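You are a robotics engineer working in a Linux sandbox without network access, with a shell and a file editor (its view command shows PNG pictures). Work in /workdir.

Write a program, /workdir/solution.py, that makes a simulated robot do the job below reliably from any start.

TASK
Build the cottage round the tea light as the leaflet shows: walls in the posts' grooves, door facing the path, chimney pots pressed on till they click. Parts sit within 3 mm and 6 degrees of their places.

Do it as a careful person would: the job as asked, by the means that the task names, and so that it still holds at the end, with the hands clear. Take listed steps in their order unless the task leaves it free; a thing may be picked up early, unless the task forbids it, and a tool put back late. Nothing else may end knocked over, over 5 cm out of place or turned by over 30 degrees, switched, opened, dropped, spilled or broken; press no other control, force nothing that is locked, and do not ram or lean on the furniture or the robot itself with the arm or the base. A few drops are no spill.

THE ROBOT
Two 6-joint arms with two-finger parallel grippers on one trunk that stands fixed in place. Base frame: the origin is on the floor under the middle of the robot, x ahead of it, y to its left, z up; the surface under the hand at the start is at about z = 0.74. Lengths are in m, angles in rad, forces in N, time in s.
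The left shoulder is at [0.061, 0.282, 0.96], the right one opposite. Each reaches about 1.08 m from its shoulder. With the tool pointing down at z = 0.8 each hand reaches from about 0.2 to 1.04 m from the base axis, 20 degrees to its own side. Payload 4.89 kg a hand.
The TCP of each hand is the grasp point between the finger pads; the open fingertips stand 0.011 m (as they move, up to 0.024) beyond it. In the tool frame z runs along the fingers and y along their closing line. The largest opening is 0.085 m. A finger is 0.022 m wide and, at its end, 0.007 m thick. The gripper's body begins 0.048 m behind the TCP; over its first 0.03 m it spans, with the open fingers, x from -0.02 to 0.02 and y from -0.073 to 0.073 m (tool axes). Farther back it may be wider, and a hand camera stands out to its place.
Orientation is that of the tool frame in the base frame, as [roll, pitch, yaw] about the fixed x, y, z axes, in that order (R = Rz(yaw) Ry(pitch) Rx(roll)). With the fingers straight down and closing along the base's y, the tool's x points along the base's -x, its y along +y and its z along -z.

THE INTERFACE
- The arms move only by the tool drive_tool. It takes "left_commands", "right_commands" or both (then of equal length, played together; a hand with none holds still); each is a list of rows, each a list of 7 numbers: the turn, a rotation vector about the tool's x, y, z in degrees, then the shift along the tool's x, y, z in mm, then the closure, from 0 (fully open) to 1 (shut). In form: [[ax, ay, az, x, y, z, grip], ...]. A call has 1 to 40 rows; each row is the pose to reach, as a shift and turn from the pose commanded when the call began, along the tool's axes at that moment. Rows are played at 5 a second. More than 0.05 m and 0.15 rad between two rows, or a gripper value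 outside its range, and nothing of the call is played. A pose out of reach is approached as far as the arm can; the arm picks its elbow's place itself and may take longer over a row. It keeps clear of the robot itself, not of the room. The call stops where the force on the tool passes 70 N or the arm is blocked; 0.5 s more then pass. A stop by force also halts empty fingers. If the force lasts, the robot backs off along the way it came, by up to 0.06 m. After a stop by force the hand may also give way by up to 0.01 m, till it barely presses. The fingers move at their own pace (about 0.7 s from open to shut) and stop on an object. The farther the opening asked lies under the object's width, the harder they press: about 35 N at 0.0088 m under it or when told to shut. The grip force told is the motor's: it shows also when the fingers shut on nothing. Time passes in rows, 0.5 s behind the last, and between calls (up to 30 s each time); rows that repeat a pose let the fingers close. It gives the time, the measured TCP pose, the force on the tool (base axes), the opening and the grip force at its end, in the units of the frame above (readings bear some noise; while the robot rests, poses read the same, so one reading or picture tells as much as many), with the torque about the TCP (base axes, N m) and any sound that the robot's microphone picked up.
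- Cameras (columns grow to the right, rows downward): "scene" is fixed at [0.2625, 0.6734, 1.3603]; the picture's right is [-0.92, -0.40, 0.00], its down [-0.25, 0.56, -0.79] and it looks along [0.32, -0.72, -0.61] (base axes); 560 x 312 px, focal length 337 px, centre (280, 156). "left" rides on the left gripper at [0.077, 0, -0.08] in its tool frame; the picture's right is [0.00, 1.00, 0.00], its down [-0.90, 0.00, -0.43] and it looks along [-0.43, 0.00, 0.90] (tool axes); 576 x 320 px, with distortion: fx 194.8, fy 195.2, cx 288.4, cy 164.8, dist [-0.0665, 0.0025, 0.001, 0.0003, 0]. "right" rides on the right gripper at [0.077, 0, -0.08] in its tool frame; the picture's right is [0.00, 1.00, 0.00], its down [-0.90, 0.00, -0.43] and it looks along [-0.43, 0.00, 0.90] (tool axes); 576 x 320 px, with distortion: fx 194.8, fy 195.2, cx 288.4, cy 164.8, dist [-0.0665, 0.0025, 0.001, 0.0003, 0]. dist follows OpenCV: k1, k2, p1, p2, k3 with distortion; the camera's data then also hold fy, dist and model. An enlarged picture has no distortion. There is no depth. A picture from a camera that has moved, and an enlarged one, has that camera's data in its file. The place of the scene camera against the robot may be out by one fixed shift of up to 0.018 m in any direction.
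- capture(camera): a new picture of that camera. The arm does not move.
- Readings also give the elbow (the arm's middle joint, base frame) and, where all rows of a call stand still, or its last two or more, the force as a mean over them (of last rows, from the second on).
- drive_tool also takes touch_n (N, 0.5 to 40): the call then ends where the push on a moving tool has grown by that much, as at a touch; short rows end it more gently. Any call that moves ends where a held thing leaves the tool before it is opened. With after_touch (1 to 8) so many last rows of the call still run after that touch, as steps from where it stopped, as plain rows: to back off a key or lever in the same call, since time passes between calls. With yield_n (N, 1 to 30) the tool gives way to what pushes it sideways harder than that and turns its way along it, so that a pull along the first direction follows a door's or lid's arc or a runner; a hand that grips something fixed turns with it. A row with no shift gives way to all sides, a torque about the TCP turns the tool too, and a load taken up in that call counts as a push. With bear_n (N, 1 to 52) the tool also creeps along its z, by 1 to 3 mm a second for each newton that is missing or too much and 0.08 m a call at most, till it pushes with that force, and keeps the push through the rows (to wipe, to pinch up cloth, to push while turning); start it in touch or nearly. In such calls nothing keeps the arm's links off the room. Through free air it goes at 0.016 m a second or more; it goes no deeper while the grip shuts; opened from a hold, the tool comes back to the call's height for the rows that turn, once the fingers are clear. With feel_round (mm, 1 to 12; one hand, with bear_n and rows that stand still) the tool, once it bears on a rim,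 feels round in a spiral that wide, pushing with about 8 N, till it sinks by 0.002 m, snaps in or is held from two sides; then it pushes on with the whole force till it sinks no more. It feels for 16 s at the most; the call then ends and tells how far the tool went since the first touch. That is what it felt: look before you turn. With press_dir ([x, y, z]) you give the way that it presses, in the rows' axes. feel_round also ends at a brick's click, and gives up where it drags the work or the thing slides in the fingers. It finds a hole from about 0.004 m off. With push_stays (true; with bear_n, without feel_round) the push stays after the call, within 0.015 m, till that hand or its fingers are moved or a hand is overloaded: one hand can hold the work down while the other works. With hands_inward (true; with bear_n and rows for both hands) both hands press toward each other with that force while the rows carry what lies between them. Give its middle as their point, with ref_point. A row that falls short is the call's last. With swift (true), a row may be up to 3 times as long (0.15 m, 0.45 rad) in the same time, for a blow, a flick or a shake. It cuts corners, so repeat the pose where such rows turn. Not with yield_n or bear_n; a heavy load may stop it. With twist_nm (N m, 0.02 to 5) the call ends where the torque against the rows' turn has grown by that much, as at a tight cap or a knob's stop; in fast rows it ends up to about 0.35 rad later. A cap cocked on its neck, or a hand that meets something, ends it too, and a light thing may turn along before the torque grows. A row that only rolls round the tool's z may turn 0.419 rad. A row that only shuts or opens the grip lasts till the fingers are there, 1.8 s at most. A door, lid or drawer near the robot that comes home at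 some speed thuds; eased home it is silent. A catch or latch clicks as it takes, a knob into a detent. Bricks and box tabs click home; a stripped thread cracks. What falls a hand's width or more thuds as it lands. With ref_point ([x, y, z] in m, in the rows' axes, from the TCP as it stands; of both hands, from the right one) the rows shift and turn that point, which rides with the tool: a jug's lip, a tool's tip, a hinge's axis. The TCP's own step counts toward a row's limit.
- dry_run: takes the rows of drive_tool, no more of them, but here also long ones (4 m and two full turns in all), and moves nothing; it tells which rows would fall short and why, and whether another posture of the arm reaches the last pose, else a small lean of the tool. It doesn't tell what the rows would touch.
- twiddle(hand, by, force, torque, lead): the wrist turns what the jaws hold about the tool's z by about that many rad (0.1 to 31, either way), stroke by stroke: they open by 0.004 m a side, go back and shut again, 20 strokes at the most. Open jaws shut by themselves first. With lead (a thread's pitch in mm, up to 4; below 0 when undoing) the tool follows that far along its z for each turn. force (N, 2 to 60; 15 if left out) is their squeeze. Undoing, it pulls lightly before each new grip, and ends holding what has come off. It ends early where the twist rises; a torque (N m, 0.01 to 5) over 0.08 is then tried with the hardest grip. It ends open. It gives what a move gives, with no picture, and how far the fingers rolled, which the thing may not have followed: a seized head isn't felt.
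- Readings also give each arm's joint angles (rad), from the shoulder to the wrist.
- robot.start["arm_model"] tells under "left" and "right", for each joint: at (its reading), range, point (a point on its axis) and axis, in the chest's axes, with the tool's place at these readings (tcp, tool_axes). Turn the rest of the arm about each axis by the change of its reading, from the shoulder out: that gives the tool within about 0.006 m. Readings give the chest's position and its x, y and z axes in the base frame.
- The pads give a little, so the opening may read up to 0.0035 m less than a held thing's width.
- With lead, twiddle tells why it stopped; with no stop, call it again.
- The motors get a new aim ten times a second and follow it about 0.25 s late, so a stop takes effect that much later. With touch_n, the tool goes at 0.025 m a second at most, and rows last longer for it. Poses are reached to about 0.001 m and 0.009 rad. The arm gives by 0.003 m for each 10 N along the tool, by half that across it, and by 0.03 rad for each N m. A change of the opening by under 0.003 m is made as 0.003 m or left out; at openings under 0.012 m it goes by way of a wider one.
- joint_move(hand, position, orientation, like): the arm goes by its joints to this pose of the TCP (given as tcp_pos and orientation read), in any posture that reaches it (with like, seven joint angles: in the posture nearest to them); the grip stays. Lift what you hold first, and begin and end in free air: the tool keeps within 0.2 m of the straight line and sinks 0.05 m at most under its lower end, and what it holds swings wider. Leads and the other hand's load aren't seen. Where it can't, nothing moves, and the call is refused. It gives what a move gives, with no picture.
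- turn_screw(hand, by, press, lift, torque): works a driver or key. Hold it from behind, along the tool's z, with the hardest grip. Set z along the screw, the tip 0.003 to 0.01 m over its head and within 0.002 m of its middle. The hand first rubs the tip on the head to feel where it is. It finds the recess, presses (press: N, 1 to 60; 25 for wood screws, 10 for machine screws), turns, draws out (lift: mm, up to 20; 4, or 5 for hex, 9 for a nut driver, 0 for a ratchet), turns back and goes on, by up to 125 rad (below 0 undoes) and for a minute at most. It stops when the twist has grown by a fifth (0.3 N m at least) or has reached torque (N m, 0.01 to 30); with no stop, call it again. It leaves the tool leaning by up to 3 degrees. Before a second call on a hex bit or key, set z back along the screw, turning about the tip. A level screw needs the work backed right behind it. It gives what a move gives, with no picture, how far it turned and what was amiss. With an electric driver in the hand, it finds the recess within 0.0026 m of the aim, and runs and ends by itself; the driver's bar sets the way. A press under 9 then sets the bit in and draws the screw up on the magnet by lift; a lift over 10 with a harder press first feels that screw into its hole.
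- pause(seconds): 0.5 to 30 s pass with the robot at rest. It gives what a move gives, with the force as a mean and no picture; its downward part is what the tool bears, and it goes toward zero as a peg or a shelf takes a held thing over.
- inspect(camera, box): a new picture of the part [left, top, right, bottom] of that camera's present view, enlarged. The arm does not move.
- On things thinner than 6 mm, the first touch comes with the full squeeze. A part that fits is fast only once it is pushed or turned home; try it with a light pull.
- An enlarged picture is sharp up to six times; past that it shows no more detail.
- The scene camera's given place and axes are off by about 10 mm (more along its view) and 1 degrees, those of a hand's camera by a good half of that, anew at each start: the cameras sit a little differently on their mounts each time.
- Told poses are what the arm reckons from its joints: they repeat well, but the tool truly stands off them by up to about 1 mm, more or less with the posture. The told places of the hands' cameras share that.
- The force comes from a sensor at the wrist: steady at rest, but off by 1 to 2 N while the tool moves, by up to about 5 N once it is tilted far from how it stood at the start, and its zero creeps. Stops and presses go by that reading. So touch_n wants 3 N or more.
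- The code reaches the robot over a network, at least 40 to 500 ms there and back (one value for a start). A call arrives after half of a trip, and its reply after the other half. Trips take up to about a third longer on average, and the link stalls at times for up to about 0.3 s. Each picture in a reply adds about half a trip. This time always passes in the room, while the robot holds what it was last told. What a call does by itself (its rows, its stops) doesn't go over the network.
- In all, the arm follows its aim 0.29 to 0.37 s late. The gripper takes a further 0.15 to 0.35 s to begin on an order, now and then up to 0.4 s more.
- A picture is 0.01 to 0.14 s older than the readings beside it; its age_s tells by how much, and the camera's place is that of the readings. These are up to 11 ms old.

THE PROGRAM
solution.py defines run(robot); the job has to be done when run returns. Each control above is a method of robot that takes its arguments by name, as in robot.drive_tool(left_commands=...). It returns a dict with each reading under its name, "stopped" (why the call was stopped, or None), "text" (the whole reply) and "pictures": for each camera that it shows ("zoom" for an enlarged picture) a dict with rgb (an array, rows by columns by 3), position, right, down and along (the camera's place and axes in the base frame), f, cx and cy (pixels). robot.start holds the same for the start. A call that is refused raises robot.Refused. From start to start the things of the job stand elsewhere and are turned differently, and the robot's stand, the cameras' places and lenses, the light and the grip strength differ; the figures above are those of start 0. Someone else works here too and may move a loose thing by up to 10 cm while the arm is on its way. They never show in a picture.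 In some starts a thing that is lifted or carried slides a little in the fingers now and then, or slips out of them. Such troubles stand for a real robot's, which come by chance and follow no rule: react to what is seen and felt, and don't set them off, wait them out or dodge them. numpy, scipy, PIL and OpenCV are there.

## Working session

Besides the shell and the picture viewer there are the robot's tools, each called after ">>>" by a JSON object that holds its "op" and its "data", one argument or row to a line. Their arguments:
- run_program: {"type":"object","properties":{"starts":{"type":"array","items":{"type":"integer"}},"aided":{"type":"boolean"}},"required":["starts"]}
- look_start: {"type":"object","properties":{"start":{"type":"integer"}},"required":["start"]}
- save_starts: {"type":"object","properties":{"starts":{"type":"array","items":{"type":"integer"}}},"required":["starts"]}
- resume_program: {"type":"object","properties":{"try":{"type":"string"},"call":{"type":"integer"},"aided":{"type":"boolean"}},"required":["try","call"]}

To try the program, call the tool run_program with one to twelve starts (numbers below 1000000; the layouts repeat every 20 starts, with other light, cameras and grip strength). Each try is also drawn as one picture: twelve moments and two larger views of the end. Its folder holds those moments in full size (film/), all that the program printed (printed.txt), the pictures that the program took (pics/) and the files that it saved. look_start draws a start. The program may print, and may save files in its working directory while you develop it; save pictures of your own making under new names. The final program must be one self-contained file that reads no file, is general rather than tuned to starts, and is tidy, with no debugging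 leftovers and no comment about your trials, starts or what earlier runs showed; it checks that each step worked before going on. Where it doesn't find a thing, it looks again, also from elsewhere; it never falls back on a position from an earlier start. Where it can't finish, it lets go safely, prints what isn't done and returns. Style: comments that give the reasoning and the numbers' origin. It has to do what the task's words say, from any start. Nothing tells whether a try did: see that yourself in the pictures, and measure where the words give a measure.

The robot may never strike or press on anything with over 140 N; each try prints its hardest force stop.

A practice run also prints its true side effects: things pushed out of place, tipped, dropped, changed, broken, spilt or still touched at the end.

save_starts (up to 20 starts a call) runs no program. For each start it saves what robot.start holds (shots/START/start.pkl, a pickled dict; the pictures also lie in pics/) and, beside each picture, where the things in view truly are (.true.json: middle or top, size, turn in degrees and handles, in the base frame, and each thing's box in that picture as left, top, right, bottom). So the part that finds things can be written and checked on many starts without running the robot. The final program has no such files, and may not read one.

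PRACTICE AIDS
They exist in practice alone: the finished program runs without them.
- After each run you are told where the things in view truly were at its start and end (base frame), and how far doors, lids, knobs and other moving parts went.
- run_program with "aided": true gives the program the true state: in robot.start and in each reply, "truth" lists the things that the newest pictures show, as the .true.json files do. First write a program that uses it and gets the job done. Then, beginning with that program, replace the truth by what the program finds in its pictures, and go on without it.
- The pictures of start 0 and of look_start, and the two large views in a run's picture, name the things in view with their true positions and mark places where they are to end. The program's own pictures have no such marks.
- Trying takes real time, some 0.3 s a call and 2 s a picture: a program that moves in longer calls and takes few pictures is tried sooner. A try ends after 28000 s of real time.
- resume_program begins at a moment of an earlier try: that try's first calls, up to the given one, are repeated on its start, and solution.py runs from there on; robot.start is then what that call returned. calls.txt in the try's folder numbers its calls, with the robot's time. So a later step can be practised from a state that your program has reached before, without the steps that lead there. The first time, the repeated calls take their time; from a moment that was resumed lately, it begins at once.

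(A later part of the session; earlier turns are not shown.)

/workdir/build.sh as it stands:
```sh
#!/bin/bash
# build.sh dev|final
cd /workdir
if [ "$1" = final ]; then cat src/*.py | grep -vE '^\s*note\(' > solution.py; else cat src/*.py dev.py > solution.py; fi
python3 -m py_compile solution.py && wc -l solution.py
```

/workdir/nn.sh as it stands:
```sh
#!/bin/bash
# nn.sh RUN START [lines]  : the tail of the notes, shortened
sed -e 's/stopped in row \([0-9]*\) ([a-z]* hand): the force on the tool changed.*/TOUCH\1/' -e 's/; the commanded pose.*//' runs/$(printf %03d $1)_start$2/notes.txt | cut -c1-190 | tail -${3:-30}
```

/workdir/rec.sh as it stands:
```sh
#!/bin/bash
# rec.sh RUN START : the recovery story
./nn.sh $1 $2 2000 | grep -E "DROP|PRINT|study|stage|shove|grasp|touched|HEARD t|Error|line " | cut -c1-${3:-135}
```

```bash
cd /workdir && for s in 24 54 55 56 58 59 61 63; do echo "$s: $(grep -h " base " runs/022_start$s/notes.txt | sed 's/.*base //' | head -9 | tr -d ' ' | tr '\n' ' ')"; done; grep -h "PRINT" runs/022_start{55,58,59,61,63}/notes.txt | sed 's/.*PRINT //' | sort | uniq -c | sort -rn; ./rec.sh 22 59 140 | sed -n '/^\[4[0-9][0-9]/,$p' | head -50
```

```text
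24: [0.68,-0.26,0.96]m74.3m0.93 [-0.32,-0.34,1.02]m0.180.92 [-0.61,-0.84,0.71]m0.100.92 [-0.74,-0.72,0.7]m0.170.77 [-0.66,-0.51,0.4]m0.150.78 [-0.7,-0.61,0.7]m0.160.84 [-0.73,-1.07,-1.49]m13.8m0.86 [-0.75,-1.04,-1.5]m9.5m0.86 [-0.74,-1.03,-1.51]m14.3m0.86 
54: [-1.33,0.19,-0.03]m38.9m0.90 [-1.63,-0.34,0.01]m-0.150.94 [-1.73,-0.05,0.0]m-0.170.95 [-1.48,0.05,-0.04]m-0.180.96 [-1.64,-0.03,-0.03]m-0.180.96 [-1.62,-0.65,0.14]m-0.170.96 [-1.2,-0.58,-0.02]m-0.110.97 [-1.63,-0.62,-0.05]m-67.5m0.96 [-1.76,-0.68,-0.02]m-45.0m0.96 
55: [0.3,0.28,0.67]m65.8m0.90 [0.06,0.27,0.38]m0.200.95 
56: [-0.82,0.25,-0.29]m-3.9m0.92 [-0.72,0.46,-0.16]m-0.130.82 [-0.93,0.49,-0.26]m-25.2m0.80 [-0.59,0.59,-0.1]m-0.120.90 [-0.68,0.65,-0.18]m-89.6m0.94 [-0.72,0.54,-0.13]m-75.4m0.94 [-0.79,0.41,-0.17]m-92.0m0.94 [-0.68,0.61,-0.16]m-0.100.91 [-0.62,0.53,-0.27]m-97.1m0.94 
58: [-0.8,0.52,-0.56]m7.1m0.95 [-1.6,-0.04,-0.41]m0.190.94 [-1.96,-0.39,-0.44]m34.1m0.91 [-2.02,-0.4,-0.34]m17.0m0.94 [-1.92,-0.4,-0.16]m21.2m0.96 [-1.96,-0.19,-0.32]m30.6m0.95 
59: [-0.61,0.61,0.18]m39.0m0.90 [-1.59,0.58,-0.17]m8.4m0.92 [-1.35,0.59,-0.27]m25.7m0.95 [-1.46,0.33,-0.0]m30.2m0.95 [-1.42,0.57,-0.03]m12.4m0.95 [-2.05,0.52,0.01]m97.4m0.91 [-1.83,0.66,-0.21]m0.100.93 [-1.91,0.52,0.0]m0.100.94 [-1.86,0.56,-0.09]m0.110.96 
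61: [-0.73,0.33,0.55]m-0.110.94 [-0.72,0.43,0.51]m18.4m0.94 [-0.94,0.27,0.43]m24.7m0.91 [-0.81,0.37,0.32]m70.2m0.95 [-0.64,0.33,0.33]m84.3m0.95 
63: [-0.37,0.85,0.12]m80.7m0.95 [-0.24,0.87,-0.08]m96.8m0.92 [-0.31,0.69,-0.06]m69.4m0.96 
      6 the right camera finds no place to look from; looking elsewhere
      5 the window wall slipped out of the fingers; trying again
      5 the roof slipped out of the fingers; trying again
      5 the post slipped out of the fingers; trying again
      5 The cottage is built.
      3 the plain wall slipped out of the fingers; trying again
      3 the door wall slipped out of the fingers; trying again
      2 the fingers did not close on the door wall as they should; trying again
      1 the window wall lies where the hands can't take it; trying again
      1 the post has moved; trying again
      1 the fir tree slipped out of the fingers; trying again
      1 the fingers did not close on the window wall as they should; trying again
      1 the chimney pot slipped out of the fingers; trying again
[403 734s] study door wall <[-7.7, 131.9, -13.9] yaw -18.1 tilt 90.7> 0.50 -5 2.73
[406 744s] study door wall <[-56.3, 114.4, -11.0] yaw 71.8 tilt 92.6> 0.46 -13 8.26
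[411 761s] PRINT the right camera finds no place to look from; looking elsewhere
[413 766s] PRINT the right camera finds no place to look from; looking elsewhere
[420 781s] study door wall <[-52.0, 111.3, -12.7] yaw 72.7 tilt 90.6> 0.50 -5 3.00
[422 786s] study door wall <[-46.8, 121.2, -14.5] yaw 72.4 tilt 76.5> 0.51 -13 11.83
[425 798s] study door wall <[-49.2, 122.6, 5.0] yaw 72.3 tilt 92.1> 0.85 219 97.18
[429 809s] stage door wall left 5.51 85.0m <[80.0, 317.0, -13.0] yaw 180.0 tilt 90.0>
[437 835s] PRINT the fingers did not close on the door wall as they should; trying again
[446 852s] study door wall <[-58.4, 125.5, 5.4] yaw 71.8 tilt 92.6> 0.92 125 48.36
[448 857s] stage door wall left 5.81 85.0m <[43.0, 280.0, -13.0] yaw -90.0 tilt 90.0>
[468 913s] study door wall <[43.7, 280.2, -12.8] yaw 89.9 tilt 89.9> 0.84 110 47.27
[470 919s] grasp door wall left 13.86 85.0m 34.0m [0.02, 26.5, -0.09] [0.29, -63.5, 0.46]
[509 974s] PRINT the window wall lies where the hands can't take it; trying again
[518 1017s] study window wall <[2.5, 167.6, -6.2] yaw 0.3 tilt 90.0> 0.80 84 inf
[520 1022s] stage window wall left 13.07 85.0m <[80.0, 317.0, -13.0] yaw 180.0 tilt 90.0>
[527 1054s] PRINT the window wall slipped out of the fingers; trying again
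[537 1070s] study window wall <[-0.5, 165.0, -5.6] yaw -177.0 tilt 90.4> 0.82 104 inf
[541 1079s] stage window wall left 9.51 85.0m <[80.0, 317.0, -13.0] yaw 180.0 tilt 90.0>
[560 1135s] study window wall <[80.1, 243.1, -12.5] yaw -180.0 tilt 90.3> 0.86 120 inf
[562 1141s] grasp window wall left 14.52 85.0m 34.0m [-20.78, 20.78, 88.26] [-49.09, -49.58, -79.33]
[616 1222s] grasp roof left 0.55 36.0m 0.0m [0.0, -0.0, 70.16] [0.0, 0.0, -0.0]m
[622 1235s] INJECTED DROP roof 4
[623 1237s] PRINT the roof slipped out of the fingers; trying again
[633 1254s] study roof <[-86.3, 314.4, -9.2] yaw 70.1 tilt 0.2> 0.80 86 inf
[633 1254s] grasp roof left 1.63 36.0m 0.0m [0.0, 0.0, -109.89] [0.0, 0.0, 180.0]
[650 1281s] grasp chimney pot right 0.99 40.0m 0.0m [-0.0, 0.0, -1.41] [0.0, 0.0, 0.09]
[674 1320s] grasp chimney pot right 0.98 40.0m 0.0m [-0.0, -0.0, -3.1] [0.0, 0.0, 0.09]
[682 1335s] PRINT the chimney pot slipped out of the fingers; trying again
[692 1351s] study chimney pot <[89.3, -179.8, -14.6] yaw 0.0 tilt 0.4> 0.84 90 inf
[695 1356s] grasp chimney pot right 1.15 40.0m 0.0m [0.0, 0.0, 59.99] [0.0, 0.0, 45.12]
[717 1388s] grasp fir tree right 0.64 50.0m 0.0m [0.09, -14.0, 0.71] [1.83, -13.92, 14.93]
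[746 1425s] PRINT The cottage is built.
```

```bash
cd /workdir && echo 'DROPS={}' > drops.cfg && ./build.sh final && python3 lint.py && ./build.sh dev && rm -rf src_bak22 && cp -r src src_bak22
```

```text
2407 solution.py
unused global _
undefined set()
lengths Counter({105: 32, 110: 4})
triple blank 0
2525 solution.py
```

>>> {"op": "run_program", "data": {
  "starts": [100,101,102,103,104,105,106,107,108,109,110,111]
}}

```text
start 100: the program ran to its end; ended at 641 s after 357 calls; force stops 0; side effects: none; picture: runs/023_start100/film.png
truly, at the start (base frame, m): battery tea light middle [0.729, -0.184, 0.769], turned -36.0 degrees; grooved corner post middle [0.53, -0.13, 0.796], turned -90.0 degrees; grooved corner post middle [0.588, -0.13, 0.796], turned 0.0 degrees; grooved corner post middle [0.646, -0.13, 0.796], turned -180.0 degrees; grooved corner post middle [0.704, -0.13, 0.796], turned -90.0 degrees; plain wall middle [0.665, 0.168, 0.788], turned -90.0 degrees; window wall middle [0.51, 0.168, 0.788], turned -90.0 degrees; window wall middle [0.73, 0.168, 0.788], turned -90.0 degrees; door wall middle [0.585, 0.168, 0.788], turned -90.0 degrees; cottage roof middle [0.511, 0.309, 0.787], turned 50.0 degrees; fir tree middle [0.466, -0.346, 0.786], turned 101.0 degrees; chimney pot middle [0.531, -0.209, 0.762], turned 57.0 degrees; chimney pot middle [0.658, -0.096, 0.762], turned 163.0 degrees; blue plug middle [0.556, -0.529, 0.747], turned -1.0 degrees; red plug middle [0.496, -0.519, 0.747], turned -1.0 degrees; cottage base middle [0.62, 0.01, 0.761], turned -90.0 degrees
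truly, at the end (base frame, m): battery tea light middle [0.644, 0.01, 0.784], turned -8.0 degrees; grooved corner post middle [0.607, -0.036, 0.799], turned 0.0 degrees; grooved corner post middle [0.607, 0.056, 0.799], turned -90.0 degrees; grooved corner post middle [0.683, -0.036, 0.799], turned 90.0 degrees; grooved corner post middle [0.683, 0.056, 0.799], turned 180.0 degrees; plain wall middle [0.683, 0.009, 0.803], turned -90.0 degrees; window wall middle [0.645, -0.036, 0.803], turned 0.0 degrees; window wall middle [0.645, 0.056, 0.803], turned 0.0 degrees; door wall middle [0.607, 0.01, 0.803], turned -90.0 degrees; cottage roof middle [0.645, 0.01, 0.871], turned 90.0 degrees; fir tree middle [0.55, -0.037, 0.791], turned 105.0 degrees; chimney pot middle [0.689, 0.01, 0.909], turned 58.0 degrees; chimney pot middle [0.601, 0.01, 0.909], turned 133.0 degrees; cottage base middle [0.619, 0.01, 0.761], turned -90.0 degrees; cottage project board middle [0.62, 0.01, 0.751], turned -90.0 degrees; folded blue t-shirt middle [0.58, 0.55, 0.771], turned -89.0 degrees
The cottage is built.
calls 357 t 640 cpu 48

start 101: the program ran to its end; ended at 587 s after 353 calls; force stops 0; side effects: none; picture: runs/023_start101/film.png
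truly, at the start (base frame, m): battery tea light middle [0.681, -0.325, 0.769], turned -40.0 degrees; grooved corner post middle [0.53, -0.23, 0.796], turned -90.0 degrees; grooved corner post middle [0.588, -0.23, 0.796], turned 0.0 degrees; grooved corner post middle [0.646, -0.23, 0.796], turned -180.0 degrees; grooved corner post middle [0.704, -0.23, 0.796], turned -90.0 degrees; plain wall middle [0.665, 0.068, 0.788], turned -90.0 degrees; window wall middle [0.51, 0.068, 0.788], turned -90.0 degrees; window wall middle [0.73, 0.068, 0.788], turned -90.0 degrees; door wall middle [0.585, 0.068, 0.788], turned -90.0 degrees; cottage roof middle [0.511, 0.216, 0.787], turned -41.0 degrees; fir tree middle [0.485, -0.362, 0.786], turned 168.0 degrees; chimney pot middle [0.418, -0.227, 0.751], turned 42.0 degrees; chimney pot middle [0.513, -0.303, 0.762], turned -157.0 degrees; cottage base middle [0.62, -0.09, 0.761], turned -90.0 degrees; cottage project board middle [0.62, -0.09, 0.751], turned -90.0 degrees; red plug middle [0.496, -0.619, 0.747], turned -1.0 degrees
truly, at the end (base frame, m): battery tea light middle [0.646, -0.09, 0.784], turned -40.0 degrees; grooved corner post middle [0.608, -0.136, 0.799], turned 0.0 degrees; grooved corner post middle [0.608, -0.044, 0.799], turned -91.0 degrees; grooved corner post middle [0.684, -0.135, 0.799], turned 90.0 degrees; grooved corner post middle [0.684, -0.044, 0.799], turned -180.0 degrees; plain wall middle [0.684, -0.089, 0.803], turned -90.0 degrees; window wall middle [0.646, -0.135, 0.803], turned 0.0 degrees; window wall middle [0.646, -0.044, 0.803], turned 0.0 degrees; door wall middle [0.607, -0.09, 0.803], turned -90.0 degrees; cottage roof middle [0.646, -0.09, 0.871], turned -90.0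 degrees; fir tree middle [0.551, -0.136, 0.791], turned 167.0 degrees; chimney pot middle [0.69, -0.09, 0.909], turned 41.0 degrees; chimney pot middle [0.602, -0.09, 0.909], turned -153.0 degrees; cottage base middle [0.62, -0.09, 0.761], turned -90.0 degrees; cottage project board middle [0.62, -0.09, 0.751], turned -90.0 degrees; folded blue t-shirt middle [0.58, 0.451, 0.771], turned -89.0 degrees
the tea light does not seem to sit in its place; trying again
The cottage is built.
calls 353 t 586 cpu 47

start 102: the program ran to its end; ended at 609 s after 350 calls; force stops 0; side effects: none; picture: runs/023_start102/film.png
truly, at the start (base frame, m): battery tea light middle [0.485, -0.434, 0.764], turned 20.0 degrees; grooved corner post middle [0.53, -0.18, 0.796], turned -90.0 degrees; grooved corner post middle [0.588, -0.18, 0.796], turned 0.0 degrees; grooved corner post middle [0.646, -0.18, 0.796], turned -180.0 degrees; grooved corner post middle [0.704, -0.18, 0.796], turned -90.0 degrees; plain wall middle [0.665, 0.118, 0.788], turned -90.0 degrees; window wall middle [0.51, 0.118, 0.788], turned -90.0 degrees; window wall middle [0.73, 0.118, 0.788], turned -90.0 degrees; door wall middle [0.585, 0.118, 0.788], turned -90.0 degrees; cottage roof middle [0.579, 0.27, 0.787], turned -80.0 degrees; fir tree middle [0.624, -0.402, 0.786], turned 89.0 degrees; chimney pot middle [0.693, -0.233, 0.762], turned -152.0 degrees; chimney pot middle [0.597, -0.228, 0.762], turned 81.0 degrees; cottage base middle [0.62, -0.04, 0.761], turned -90.0 degrees; cottage project board middle [0.62, -0.04, 0.751], turned -90.0 degrees; blue plug middle [0.556, -0.579, 0.747], turned -1.0 degrees
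truly, at the end (base frame, m): battery tea light middle [0.645, -0.039, 0.784], turned 80.0 degrees; grooved corner post middle [0.607, -0.086, 0.799], turned 0.0 degrees; grooved corner post middle [0.607, 0.006, 0.799], turned -91.0 degrees; grooved corner post middle [0.683, -0.086, 0.799], turned 90.0 degrees; grooved corner post middle [0.683, 0.006, 0.799], turned -179.0 degrees; plain wall middle [0.683, -0.04, 0.803], turned -90.0 degrees; window wall middle [0.645, -0.086, 0.803], turned 0.0 degrees; window wall middle [0.645, 0.006, 0.803], turned 0.0 degrees; door wall middle [0.607, -0.04, 0.803], turned -90.0 degrees; cottage roof middle [0.645, -0.039, 0.871], turned -90.0 degrees; fir tree middle [0.551, -0.086, 0.791], turned 103.0 degrees; chimney pot middle [0.601, -0.039, 0.909], turned -149.0 degrees; chimney pot middle [0.689, -0.039, 0.909], turned 82.0 degrees; cottage base middle [0.619, -0.04, 0.761], turned -90.0 degrees; cottage project board middle [0.62, -0.04, 0.751], turned -90.0 degrees; red plug middle [0.496, -0.569, 0.747], turned -1.0 degrees
The cottage is built.
calls 350 t 608 cpu 44

start 103: the program ran to its end; ended at 1408 s after 719 calls; force stops 0; side effects: none; picture: runs/023_start103/film.png
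truly, at the start (base frame, m): battery tea light middle [0.521, -0.199, 0.769], turned 17.0 degrees; grooved corner post middle [0.53, -0.13, 0.796], turned -90.0 degrees; grooved corner post middle [0.588, -0.13, 0.796], turned 0.0 degrees; grooved corner post middle [0.646, -0.13, 0.796], turned -180.0 degrees; grooved corner post middle [0.704, -0.13, 0.796], turned -90.0 degrees; plain wall middle [0.665, 0.168, 0.788], turned -90.0 degrees; window wall middle [0.51, 0.168, 0.788], turned -90.0 degrees; window wall middle [0.73, 0.168, 0.788], turned -90.0 degrees; door wall middle [0.585, 0.168, 0.788], turned -90.0 degrees; cottage roof middle [0.484, 0.302, 0.787], turned 21.0 degrees; fir tree middle [0.496, -0.358, 0.786], turned -60.0 degrees; chimney pot middle [0.663, -0.232, 0.762], turned -171.0 degrees; chimney pot middle [0.437, -0.253, 0.751], turned -174.0 degrees; cottage base middle [0.62, 0.01, 0.761], turned -90.0 degrees; cottage project board middle [0.62, 0.01, 0.751], turned -90.0 degrees; blue plug middle [0.556, -0.529, 0.747], turned -1.0 degrees
truly, at the end (base frame, m): battery tea light middle [0.645, 0.011, 0.784], turned 18.0 degrees; grooved corner post middle [0.607, -0.036, 0.799], turned 1.0 degrees; grooved corner post middle [0.607, 0.056, 0.799], turned -90.0 degrees; grooved corner post middle [0.683, -0.036, 0.799], turned 90.0 degrees; grooved corner post middle [0.683, 0.056, 0.799], turned 180.0 degrees; plain wall middle [0.683, 0.01, 0.803], turned -91.0 degrees; window wall middle [0.645, -0.037, 0.803], turned -180.0 degrees; window wall middle [0.646, 0.056, 0.803], turned 0.0 degrees; door wall middle [0.607, 0.009, 0.803], turned -90.0 degrees; cottage roof middle [0.645, 0.01, 0.871], turned 90.0 degrees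; fir tree middle [0.551, -0.037, 0.791], turned -45.0 degrees; chimney pot middle [0.601, 0.01, 0.909], turned -171.0 degrees; chimney pot middle [0.689, 0.01, 0.909], turned -174.0 degrees; cottage base middle [0.619, 0.01, 0.761], turned -90.0 degrees; cottage project board middle [0.62, 0.01, 0.751], turned -90.0 degrees; folded blue t-shirt middle [0.58, 0.55, 0.771], turned -89.0 degrees
the window wall slipped out of the fingers; trying again
a post was not seen standing in its socket; trying again
the door wall slipped out of the fingers; trying again
the chimney pot slipped out of the fingers; trying again
The cottage is built.
calls 719 t 1408 cpu 278

start 104: the program ran to its end; ended at 611 s after 351 calls; force stops 0; side effects: none; picture: runs/023_start104/film.png
truly, at the start (base frame, m): battery tea light middle [0.769, -0.316, 0.769], turned 109.0 degrees; grooved corner post middle [0.53, -0.18, 0.796], turned -90.0 degrees; grooved corner post middle [0.588, -0.18, 0.796], turned 0.0 degrees; grooved corner post middle [0.646, -0.18, 0.796], turned -180.0 degrees; grooved corner post middle [0.704, -0.18, 0.796], turned -90.0 degrees; plain wall middle [0.665, 0.118, 0.788], turned -90.0 degrees; window wall middle [0.51, 0.118, 0.788], turned -90.0 degrees; window wall middle [0.73, 0.118, 0.788], turned -90.0 degrees; door wall middle [0.585, 0.118, 0.788], turned -90.0 degrees; cottage roof middle [0.694, 0.296, 0.787], turned 78.0 degrees; fir tree middle [0.69, -0.362, 0.786], turned 30.0 degrees; chimney pot middle [0.676, -0.223, 0.762], turned 65.0 degrees; chimney pot middle [0.487, -0.266, 0.762], turned 11.0 degrees; cottage base middle [0.62, -0.04, 0.761], turned -90.0 degrees; cottage project board middle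 [0.62, -0.04, 0.751], turned -90.0 degrees; folded blue t-shirt middle [0.58, 0.5, 0.771], turned -89.0 degrees
truly, at the end (base frame, m): battery tea light middle [0.646, -0.04, 0.784], turned 121.0 degrees; grooved corner post middle [0.607, -0.086, 0.799], turned -1.0 degrees; grooved corner post middle [0.608, 0.006, 0.799], turned -90.0 degrees; grooved corner post middle [0.683, -0.086, 0.799], turned 90.0 degrees; grooved corner post middle [0.683, 0.006, 0.799], turned 180.0 degrees; plain wall middle [0.683, -0.041, 0.803], turned -90.0 degrees; window wall middle [0.646, -0.087, 0.803], turned 0.0 degrees; window wall middle [0.645, 0.006, 0.803], turned 0.0 degrees; door wall middle [0.608, -0.04, 0.803], turned -90.0 degrees; cottage roof middle [0.646, -0.04, 0.871], turned 90.0 degrees; fir tree middle [0.551, -0.085, 0.791], turned 43.0 degrees; chimney pot middle [0.602, -0.04, 0.909], turned 82.0 degrees; chimney pot middle [0.69, -0.04, 0.909], turned -4.0 degrees; cottage base middle [0.619, -0.04, 0.761], turned -90.0 degrees; cottage project board middle [0.62, -0.04, 0.751], turned -90.0 degrees; red plug middle [0.496, -0.569, 0.747], turned -1.0 degrees
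The cottage is built.
calls 351 t 610 cpu 48

start 105: the program ran to its end; ended at 662 s after 399 calls; force stops 0; side effects: none; picture: runs/023_start105/film.png
truly, at the start (base frame, m): battery tea light middle [0.552, -0.152, 0.765], turned -3.0 degrees; grooved corner post middle [0.63, -0.13, 0.796], turned -90.0 degrees; grooved corner post middle [0.688, -0.13, 0.796], turned 0.0 degrees; grooved corner post middle [0.746, -0.13, 0.796], turned -180.0 degrees; grooved corner post middle [0.804, -0.13, 0.796], turned -90.0 degrees; plain wall middle [0.765, 0.168, 0.788], turned -90.0 degrees; window wall middle [0.61, 0.168, 0.788], turned -90.0 degrees; window wall middle [0.83, 0.168, 0.788], turned -90.0 degrees; door wall middle [0.685, 0.168, 0.788], turned -90.0 degrees; cottage roof middle [0.679, 0.314, 0.787], turned -107.0 degrees; fir tree middle [0.788, -0.179, 0.786], turned -82.0 degrees; chimney pot middle [0.733, -0.363, 0.762], turned -163.0 degrees; chimney pot middle [0.648, -0.252, 0.762], turned 33.0 degrees; red plug middle [0.596, -0.519, 0.747], turned -1.0 degrees; blue plug middle [0.656, -0.529, 0.747], turned -1.0 degrees; cottage base middle [0.72, 0.01, 0.761], turned -90.0 degrees
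truly, at the end (base frame, m): battery tea light middle [0.745, 0.01, 0.784], turned 9.0 degrees; grooved corner post middle [0.707, -0.036, 0.799], turned 0.0 degrees; grooved corner post middle [0.707, 0.056, 0.799], turned -90.0 degrees; grooved corner post middle [0.783, -0.036, 0.799], turned 90.0 degrees; grooved corner post middle [0.784, 0.056, 0.799], turned 180.0 degrees; plain wall middle [0.783, 0.009, 0.803], turned -90.0 degrees; window wall middle [0.745, -0.036, 0.803], turned 0.0 degrees; window wall middle [0.745, 0.056, 0.803], turned 0.0 degrees; door wall middle [0.707, 0.01, 0.803], turned -90.0 degrees; cottage roof middle [0.745, 0.01, 0.871], turned -90.0 degrees; fir tree middle [0.651, -0.036, 0.791], turned -85.0 degrees; chimney pot middle [0.701, 0.011, 0.909], turned -143.0 degrees; chimney pot middle [0.789, 0.01, 0.909], turned 36.0 degrees; cottage base middle [0.719, 0.01, 0.761], turned -90.0 degrees; cottage project board middle [0.72, 0.01, 0.751], turned -90.0 degrees; red plug middle [0.596, -0.519, 0.747], turned -1.0 degrees
the plain wall slipped out of the fingers; trying again
The cottage is built.
calls 399 t 662 cpu 53

start 106: the program ran to its end; ended at 637 s after 379 calls; force stops 0; side effects: none; picture: runs/023_start106/film.png
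truly, at the start (base frame, m): battery tea light middle [0.721, -0.333, 0.765], turned -40.0 degrees; grooved corner post middle [0.68, -0.08, 0.796], turned -90.0 degrees; grooved corner post middle [0.738, -0.08, 0.796], turned 0.0 degrees; grooved corner post middle [0.796, -0.08, 0.796], turned -180.0 degrees; grooved corner post middle [0.854, -0.08, 0.796], turned -90.0 degrees; plain wall middle [0.815, 0.218, 0.788], turned -90.0 degrees; window wall middle [0.66, 0.218, 0.788], turned -90.0 degrees; window wall middle [0.88, 0.218, 0.788], turned -90.0 degrees; door wall middle [0.735, 0.218, 0.788], turned -90.0 degrees; cottage roof middle [0.687, 0.404, 0.787], turned -169.0 degrees; fir tree middle [0.805, -0.343, 0.775], turned -146.0 degrees; chimney pot middle [0.853, -0.165, 0.762], turned 59.0 degrees; chimney pot middle [0.582, -0.158, 0.749], turned 95.0 degrees; red plug middle [0.646, -0.469, 0.747], turned -1.0 degrees; cottage base middle [0.77, 0.06, 0.761], turned -90.0 degrees; cottage project board middle [0.77, 0.06, 0.751], turned -90.0 degrees
truly, at the end (base frame, m): battery tea light middle [0.795, 0.06, 0.784], turned 14.0 degrees; grooved corner post middle [0.757, 0.013, 0.799], turned 0.0 degrees; grooved corner post middle [0.757, 0.106, 0.799], turned -89.0 degrees; grooved corner post middle [0.833, 0.014, 0.799], turned 90.0 degrees; grooved corner post middle [0.833, 0.106, 0.799], turned -180.0 degrees; plain wall middle [0.833, 0.06, 0.803], turned -90.0 degrees; window wall middle [0.796, 0.014, 0.803], turned 1.0 degrees; window wall middle [0.795, 0.106, 0.803], turned 0.0 degrees; door wall middle [0.758, 0.06, 0.803], turned -90.0 degrees; cottage roof middle [0.795, 0.06, 0.872], turned -90.0 degrees; fir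 tree middle [0.701, 0.013, 0.791], turned -113.0 degrees; chimney pot middle [0.751, 0.06, 0.909], turned 61.0 degrees; chimney pot middle [0.839, 0.06, 0.909], turned -101.0 degrees; cottage base middle [0.769, 0.059, 0.761], turned -90.0 degrees; cottage project board middle [0.77, 0.06, 0.751], turned -90.0 degrees; folded blue t-shirt middle [0.73, 0.6, 0.771], turned -89.0 degrees
the chimney pot has moved; trying again
The cottage is built.
calls 379 t 637 cpu 59

start 107: the program ran to its end; ended at 736 s after 421 calls; force stops 0; side effects: none; picture: runs/023_start107/film.png
truly, at the start (base frame, m): battery tea light middle [0.739, -0.236, 0.769], turned -76.0 degrees; grooved corner post middle [0.73, -0.18, 0.796], turned -90.0 degrees; grooved corner post middle [0.788, -0.18, 0.796], turned 0.0 degrees; grooved corner post middle [0.846, -0.18, 0.796], turned -180.0 degrees; grooved corner post middle [0.904, -0.18, 0.796], turned -90.0 degrees; plain wall middle [0.865, 0.118, 0.788], turned -90.0 degrees; window wall middle [0.71, 0.118, 0.788], turned -90.0 degrees; window wall middle [0.93, 0.118, 0.788], turned -90.0 degrees; door wall middle [0.785, 0.118, 0.788], turned -90.0 degrees; cottage roof middle [0.778, 0.289, 0.787], turned 140.0 degrees; fir tree middle [0.742, -0.31, 0.786], turned -50.0 degrees; chimney pot middle [0.65, -0.275, 0.751], turned -8.0 degrees; chimney pot middle [0.67, -0.314, 0.762], turned 140.0 degrees; red plug middle [0.696, -0.568, 0.747], turned -1.0 degrees; blue plug middle [0.756, -0.578, 0.747], turned -1.0 degrees; folded blue t-shirt middle [0.78, 0.501, 0.771], turned -89.0 degrees
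truly, at the end (base frame, m): battery tea light middle [0.845, -0.039, 0.784], turned -92.0 degrees; grooved corner post middle [0.807, -0.086, 0.799], turned 0.0 degrees; grooved corner post middle [0.808, 0.006, 0.799], turned -90.0 degrees; grooved corner post middle [0.883, -0.086, 0.799], turned 90.0 degrees; grooved corner post middle [0.884, 0.006, 0.799], turned 180.0 degrees; plain wall middle [0.884, -0.04, 0.803], turned -90.0 degrees; window wall middle [0.845, -0.086, 0.803], turned 0.0 degrees; window wall middle [0.845, 0.007, 0.803], turned 0.0 degrees; door wall middle [0.808, -0.04, 0.803], turned -90.0 degrees; cottage roof middle [0.845, -0.039, 0.871], turned 90.0 degrees; fir tree middle [0.751, -0.085, 0.791], turned -40.0 degrees; chimney pot middle [0.889, -0.039, 0.909], turned 14.0 degrees; chimney pot middle [0.801, -0.039, 0.909], turned 144.0 degrees; cottage base middle [0.819, -0.04, 0.761], turned -90.0 degrees; cottage project board middle [0.82, -0.04, 0.751], turned -90.0 degrees; folded blue t-shirt middle [0.78, 0.501, 0.771], turned -89.0 degrees
the roof slipped out of the fingers; trying again
no clear way for the right hand; trying again
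The cottage is built.
calls 421 t 735 cpu 53

start 108: the program ran to its end; ended at 571 s after 372 calls; force stops 0; side effects: none; picture: runs/023_start108/film.png
truly, at the start (base frame, m): battery tea light middle [0.616, -0.162, 0.769], turned 135.0 degrees; grooved corner post middle [0.63, -0.08, 0.796], turned -90.0 degrees; grooved corner post middle [0.688, -0.08, 0.796], turned 0.0 degrees; grooved corner post middle [0.746, -0.08, 0.796], turned -180.0 degrees; grooved corner post middle [0.804, -0.08, 0.796], turned -90.0 degrees; plain wall middle [0.765, 0.218, 0.788], turned -90.0 degrees; window wall middle [0.61, 0.218, 0.788], turned -90.0 degrees; window wall middle [0.83, 0.218, 0.788], turned -90.0 degrees; door wall middle [0.685, 0.218, 0.788], turned -90.0 degrees; cottage roof middle [0.762, 0.367, 0.787], turned 28.0 degrees; fir tree middle [0.828, -0.148, 0.786], turned 40.0 degrees; chimney pot middle [0.519, -0.14, 0.751], turned -99.0 degrees; chimney pot middle [0.638, -0.335, 0.751], turned -97.0 degrees; red plug middle [0.596, -0.469, 0.747], turned -1.0 degrees; cottage base middle [0.72, 0.06, 0.761], turned -90.0 degrees; blue plug middle [0.656, -0.479, 0.747], turned -1.0 degrees
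truly, at the end (base frame, m): battery tea light middle [0.746, 0.061, 0.784], turned 135.0 degrees; grooved corner post middle [0.708, 0.014, 0.799], turned 2.0 degrees; grooved corner post middle [0.708, 0.106, 0.799], turned -89.0 degrees; grooved corner post middle [0.784, 0.015, 0.799], turned 90.0 degrees; grooved corner post middle [0.784, 0.106, 0.799], turned -180.0 degrees; plain wall middle [0.784, 0.06, 0.803], turned -90.0 degrees; window wall middle [0.746, 0.015, 0.803], turned 1.0 degrees; window wall middle [0.747, 0.106, 0.803], turned 1.0 degrees; door wall middle [0.708, 0.06, 0.803], turned -90.0 degrees; cottage roof middle [0.746, 0.06, 0.871], turned 90.0 degrees; fir tree middle [0.652, 0.014, 0.791], turned 45.0 degrees; chimney pot middle [0.79, 0.06, 0.909], turned -98.0 degrees; chimney pot middle [0.702, 0.06, 0.909], turned -134.0 degrees; cottage base middle [0.72, 0.06, 0.761], turned -90.0 degrees; cottage project board middle [0.72, 0.06, 0.751], turned -90.0 degrees; folded blue t-shirt middle [0.68, 0.6, 0.771], turned -89.0 degrees
The cottage is built.
calls 372 t 570 cpu 49

start 109: the program ran to its end; ended at 771 s after 366 calls; force stops 0; side effects: none; picture: runs/023_start109/film.png
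truly, at the start (base frame, m): battery tea light middle [0.824, -0.391, 0.769], turned -71.0 degrees; grooved corner post middle [0.63, -0.23, 0.796], turned -90.0 degrees; grooved corner post middle [0.688, -0.23, 0.796], turned 0.0 degrees; grooved corner post middle [0.746, -0.23, 0.796], turned -180.0 degrees; grooved corner post middle [0.804, -0.23, 0.796], turned -90.0 degrees; plain wall middle [0.765, 0.068, 0.788], turned -90.0 degrees; window wall middle [0.61, 0.068, 0.788], turned -90.0 degrees; window wall middle [0.83, 0.068, 0.788], turned -90.0 degrees; door wall middle [0.685, 0.068, 0.788], turned -90.0 degrees; cottage roof middle [0.651, 0.238, 0.787], turned 36.0 degrees; fir tree middle [0.575, -0.184, 0.786], turned 137.0 degrees; chimney pot middle [0.54, -0.245, 0.749], turned -91.0 degrees; chimney pot middle [0.685, -0.424, 0.762], turned -145.0 degrees; cottage base middle [0.72, -0.09, 0.761], turned -90.0 degrees; cottage project board middle [0.72, -0.09, 0.751], turned -90.0 degrees; blue plug middle [0.656, -0.629, 0.747], turned -1.0 degrees
truly, at the end (base frame, m): battery tea light middle [0.746, -0.09, 0.784], turned -69.0 degrees; grooved corner post middle [0.708, -0.137, 0.799], turned 0.0 degrees; grooved corner post middle [0.708, -0.045, 0.799], turned -90.0 degrees; grooved corner post middle [0.784, -0.137, 0.799], turned 90.0 degrees; grooved corner post middle [0.784, -0.044, 0.799], turned -179.0 degrees; plain wall middle [0.784, -0.091, 0.803], turned -90.0 degrees; window wall middle [0.746, -0.136, 0.803], turned 1.0 degrees; window wall middle [0.746, -0.045, 0.803], turned 0.0 degrees; door wall middle [0.707, -0.091, 0.803], turned -90.0 degrees; cottage roof middle [0.747, -0.091, 0.871], turned 90.0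 degrees; fir tree middle [0.651, -0.137, 0.791], turned 137.0 degrees; chimney pot middle [0.791, -0.091, 0.909], turned 179.0 degrees; chimney pot middle [0.703, -0.091, 0.909], turned -146.0 degrees; cottage base middle [0.719, -0.091, 0.761], turned -90.0 degrees; cottage project board middle [0.72, -0.09, 0.751], turned -90.0 degrees; red plug middle [0.596, -0.619, 0.747], turned -1.0 degrees
The cottage is built.
calls 366 t 770 cpu 58

start 110: the program ran to its end; ended at 725 s after 383 calls; force stops 0; side effects: none; picture: runs/023_start110/film.png
truly, at the start (base frame, m): battery tea light middle [0.819, -0.266, 0.769], turned 118.0 degrees; grooved corner post middle [0.63, -0.13, 0.796], turned -90.0 degrees; grooved corner post middle [0.688, -0.13, 0.796], turned 0.0 degrees; grooved corner post middle [0.746, -0.13, 0.796], turned -180.0 degrees; grooved corner post middle [0.804, -0.13, 0.796], turned -90.0 degrees; plain wall middle [0.765, 0.168, 0.788], turned -90.0 degrees; window wall middle [0.61, 0.168, 0.788], turned -90.0 degrees; window wall middle [0.83, 0.168, 0.788], turned -90.0 degrees; door wall middle [0.685, 0.168, 0.788], turned -90.0 degrees; cottage roof middle [0.713, 0.29, 0.787], turned 93.0 degrees; fir tree middle [0.579, -0.227, 0.786], turned -42.0 degrees; chimney pot middle [0.697, -0.255, 0.762], turned 178.0 degrees; chimney pot middle [0.841, 0.031, 0.762], turned -82.0 degrees; folded blue t-shirt middle [0.68, 0.55, 0.771], turned -89.0 degrees; folded blue t-shirt middle [0.69, 0.554, 0.75], turned -91.0 degrees; cottage base middle [0.72, 0.01, 0.761], turned -90.0 degrees
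truly, at the end (base frame, m): battery tea light middle [0.746, 0.01, 0.784], turned 120.0 degrees; grooved corner post middle [0.708, -0.036, 0.799], turned 0.0 degrees; grooved corner post middle [0.708, 0.056, 0.799], turned -90.0 degrees; grooved corner post middle [0.784, -0.036, 0.799], turned 90.0 degrees; grooved corner post middle [0.784, 0.056, 0.799], turned 180.0 degrees; plain wall middle [0.784, 0.009, 0.803], turned -90.0 degrees; window wall middle [0.746, -0.037, 0.803], turned 0.0 degrees; window wall middle [0.747, 0.056, 0.803], turned 0.0 degrees; door wall middle [0.708, 0.009, 0.803], turned -90.0 degrees; cottage roof middle [0.746, 0.01, 0.871], turned 90.0 degrees; fir tree middle [0.651, -0.036, 0.791], turned -42.0 degrees; chimney pot middle [0.79, 0.01, 0.909], turned 178.0 degrees; chimney pot middle [0.702, 0.01, 0.909], turned -87.0 degrees; cottage base middle [0.72, 0.01, 0.761], turned -90.0 degrees; cottage project board middle [0.72, 0.01, 0.751], turned -90.0 degrees; red plug middle [0.596, -0.519, 0.747], turned -1.0 degrees
The cottage is built.
calls 383 t 724 cpu 98

start 111: the program ran to its end; ended at 663 s after 378 calls; force stops 0; side effects: none; picture: runs/023_start111/film.png
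truly, at the start (base frame, m): battery tea light middle [0.844, -0.355, 0.769], turned -97.0 degrees; grooved corner post middle [0.68, -0.23, 0.796], turned -90.0 degrees; grooved corner post middle [0.738, -0.23, 0.796], turned 0.0 degrees; grooved corner post middle [0.796, -0.23, 0.796], turned -180.0 degrees; grooved corner post middle [0.854, -0.23, 0.796], turned -90.0 degrees; plain wall middle [0.815, 0.068, 0.788], turned -90.0 degrees; window wall middle [0.66, 0.068, 0.788], turned -90.0 degrees; window wall middle [0.88, 0.068, 0.788], turned -90.0 degrees; door wall middle [0.735, 0.068, 0.788], turned -90.0 degrees; cottage roof middle [0.759, 0.243, 0.787], turned -144.0 degrees; fir tree middle [0.54, -0.179, 0.751], turned 171.0 degrees; chimney pot middle [0.757, -0.336, 0.762], turned 45.0 degrees; chimney pot middle [0.593, -0.434, 0.749], turned -106.0 degrees; cottage base middle [0.77, -0.09, 0.761], turned -90.0 degrees; cottage project board middle [0.77, -0.09, 0.751], turned -90.0 degrees; folded blue t-shirt middle [0.73, 0.451, 0.771], turned -89.0 degrees
truly, at the end (base frame, m): battery tea light middle [0.796, -0.089, 0.784], turned -98.0 degrees; grooved corner post middle [0.759, -0.135, 0.799], turned 0.0 degrees; grooved corner post middle [0.758, -0.043, 0.799], turned -90.0 degrees; grooved corner post middle [0.835, -0.135, 0.799], turned 90.0 degrees; grooved corner post middle [0.835, -0.043, 0.799], turned 180.0 degrees; plain wall middle [0.834, -0.09, 0.803], turned -89.0 degrees; window wall middle [0.797, -0.135, 0.803], turned 0.0 degrees; window wall middle [0.797, -0.043, 0.803], turned 0.0 degrees; door wall middle [0.758, -0.089, 0.803], turned -90.0 degrees; cottage roof middle [0.796, -0.089, 0.871], turned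 -90.0 degrees; fir tree middle [0.702, -0.135, 0.791], turned 150.0 degrees; chimney pot middle [0.752, -0.089, 0.909], turned 45.0 degrees; chimney pot middle [0.84, -0.09, 0.909], turned -180.0 degrees; cottage base middle [0.771, -0.089, 0.761], turned -90.0 degrees; cottage project board middle [0.77, -0.09, 0.751], turned -90.0 degrees; red plug middle [0.646, -0.618, 0.747], turned -1.0 degrees
The cottage is built.
calls 378 t 663 cpu 47
```

```bash
cd /workdir; ls; cat drops.cfg; cat build.sh; wc -l src/*.py; ls runs | tail -5
```

```text
__pycache__
build.sh
cal0.py
cal_s0_right.npy
calls.py
cases
cs.py
dev.py
drops.cfg
drops_high.cfg
drops_mid.cfg
ed.py
ev.py
ex.py
lib0.py
lint.py
mc_wall.py
meas.py
mont.py
mount_s0_right.pkl
mv.py
nn.sh
off.py
pics
prog.py
rec.sh
rp.py
runs
shots
slips.py
solution.py
src
src_bak16
src_bak19
src_bak21
src_bak22
start0
sv.py
syn.py
t1.py
t10.py
t11.py
t12.py
t13.py
t14.py
t15.py
t16.py
t17.py
t18.py
t19.py
t2.py
t3.py
t4.py
t5.py
t6.py
t7.py
t8.py
t9.py
tools.py
tr.py
v1.py
v2.py
v3.py
v4.py
v5.py
v6.py
v7.py
DROPS={}
#!/bin/bash
# build.sh dev|final
cd /workdir
if [ "$1" = final ]; then cat src/*.py | grep -vE '^\s*note\(' > solution.py; else cat src/*.py dev.py > solution.py; fi
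python3 -m py_compile solution.py && wc -l solution.py
   236 src/a_geometry.py
   127 src/b_kit.py
   346 src/c_vision.py
   213 src/d_arm.py
   322 src/e_parts.py
   194 src/f_room.py
   198 src/g_search.py
   270 src/h_grasp.py
   520 src/i_job.py
  2426 total
023_start107
023_start108
023_start109
023_start110
023_start111
```

```bash
cd /workdir; cat ev.py; cat nn.sh; cat rec.sh; ls runs/023_*
```

```text
"""ev.py RUN: events (jumps of things away from the hands, slips), per start, from aided logs"""
import sys,glob,pickle,numpy as np,re
for d in sorted(glob.glob(f'/workdir/runs/{int(sys.argv[1]):03d}_*'),key=lambda s:int(s.split('start')[1])):
    log=pickle.load(open(d+'/log.pkl','rb')); notes=open(d+'/notes.txt').read().split('\n')
    print('==',d.split('_')[-1],'calls',len(log))
    for l in notes:
        if 'PRINT' in l or 'thud' in l or 'Error' in l: print('  ',l[:170])
        m=re.search(r'in hand \[(.*?)\]m \[(.*?)\]',l)
        if m and (np.abs(eval(m.group(1))).max()>2.6 or np.abs(eval(m.group(2))).max()>2): print('  ',l[:110])
        m=re.search(r'last look (.*?) \[(.*?)\]m? (.*)',l)
        if m and (float(m.group(3).rstrip('m'))<0.62): print('  ',l[:120])
    print('   tries',[sum('lined up' in l for l in blk.split('\n')) for blk in '\n'.join(notes).split('] grasp ')[1:]])
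#!/bin/bash
# nn.sh RUN START [lines]  : the tail of the notes, shortened
sed -e 's/stopped in row \([0-9]*\) ([a-z]* hand): the force on the tool changed.*/TOUCH\1/' -e 's/; the commanded pose.*//' runs/$(printf %03d $1)_start$2/notes.txt | cut -c1-190 | tail -${3:-30}
#!/bin/bash
# rec.sh RUN START : the recovery story
./nn.sh $1 $2 2000 | grep -E "DROP|PRINT|study|stage|shove|grasp|touched|HEARD t|Error|line " | cut -c1-${3:-135}
runs/023_start100:
cal.pkl
calls.txt
film
film.png
log.pkl
notes.txt
pics
printed.txt
solution.py

runs/023_start101:
cal.pkl
calls.txt
film
film.png
log.pkl
notes.txt
pics
printed.txt
solution.py

runs/023_start102:
cal.pkl
calls.txt
film
film.png
log.pkl
notes.txt
pics
printed.txt
solution.py

runs/023_start103:
cal.pkl
calls.txt
film
film.png
log.pkl
notes.txt
pics
printed.txt
solution.py

runs/023_start104:
cal.pkl
calls.txt
film
film.png
log.pkl
notes.txt
pics
printed.txt
solution.py

runs/023_start105:
cal.pkl
calls.txt
film
film.png
log.pkl
notes.txt
pics
printed.txt
solution.py

runs/023_start106:
cal.pkl
calls.txt
film
film.png
log.pkl
notes.txt
pics
printed.txt
solution.py

runs/023_start107:
cal.pkl
calls.txt
film
film.png
log.pkl
notes.txt
pics
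printed.txt
solution.py

runs/023_start108:
cal.pkl
calls.txt
film
film.png
log.pkl
notes.txt
pics
printed.txt
solution.py

runs/023_start109:
cal.pkl
calls.txt
film
film.png
log.pkl
notes.txt
pics
printed.txt
solution.py

runs/023_start110:
cal.pkl
calls.txt
film
film.png
log.pkl
notes.txt
pics
printed.txt
solution.py

runs/023_start111:
cal.pkl
calls.txt
film
film.png
log.pkl
notes.txt
pics
printed.txt
solution.py
```

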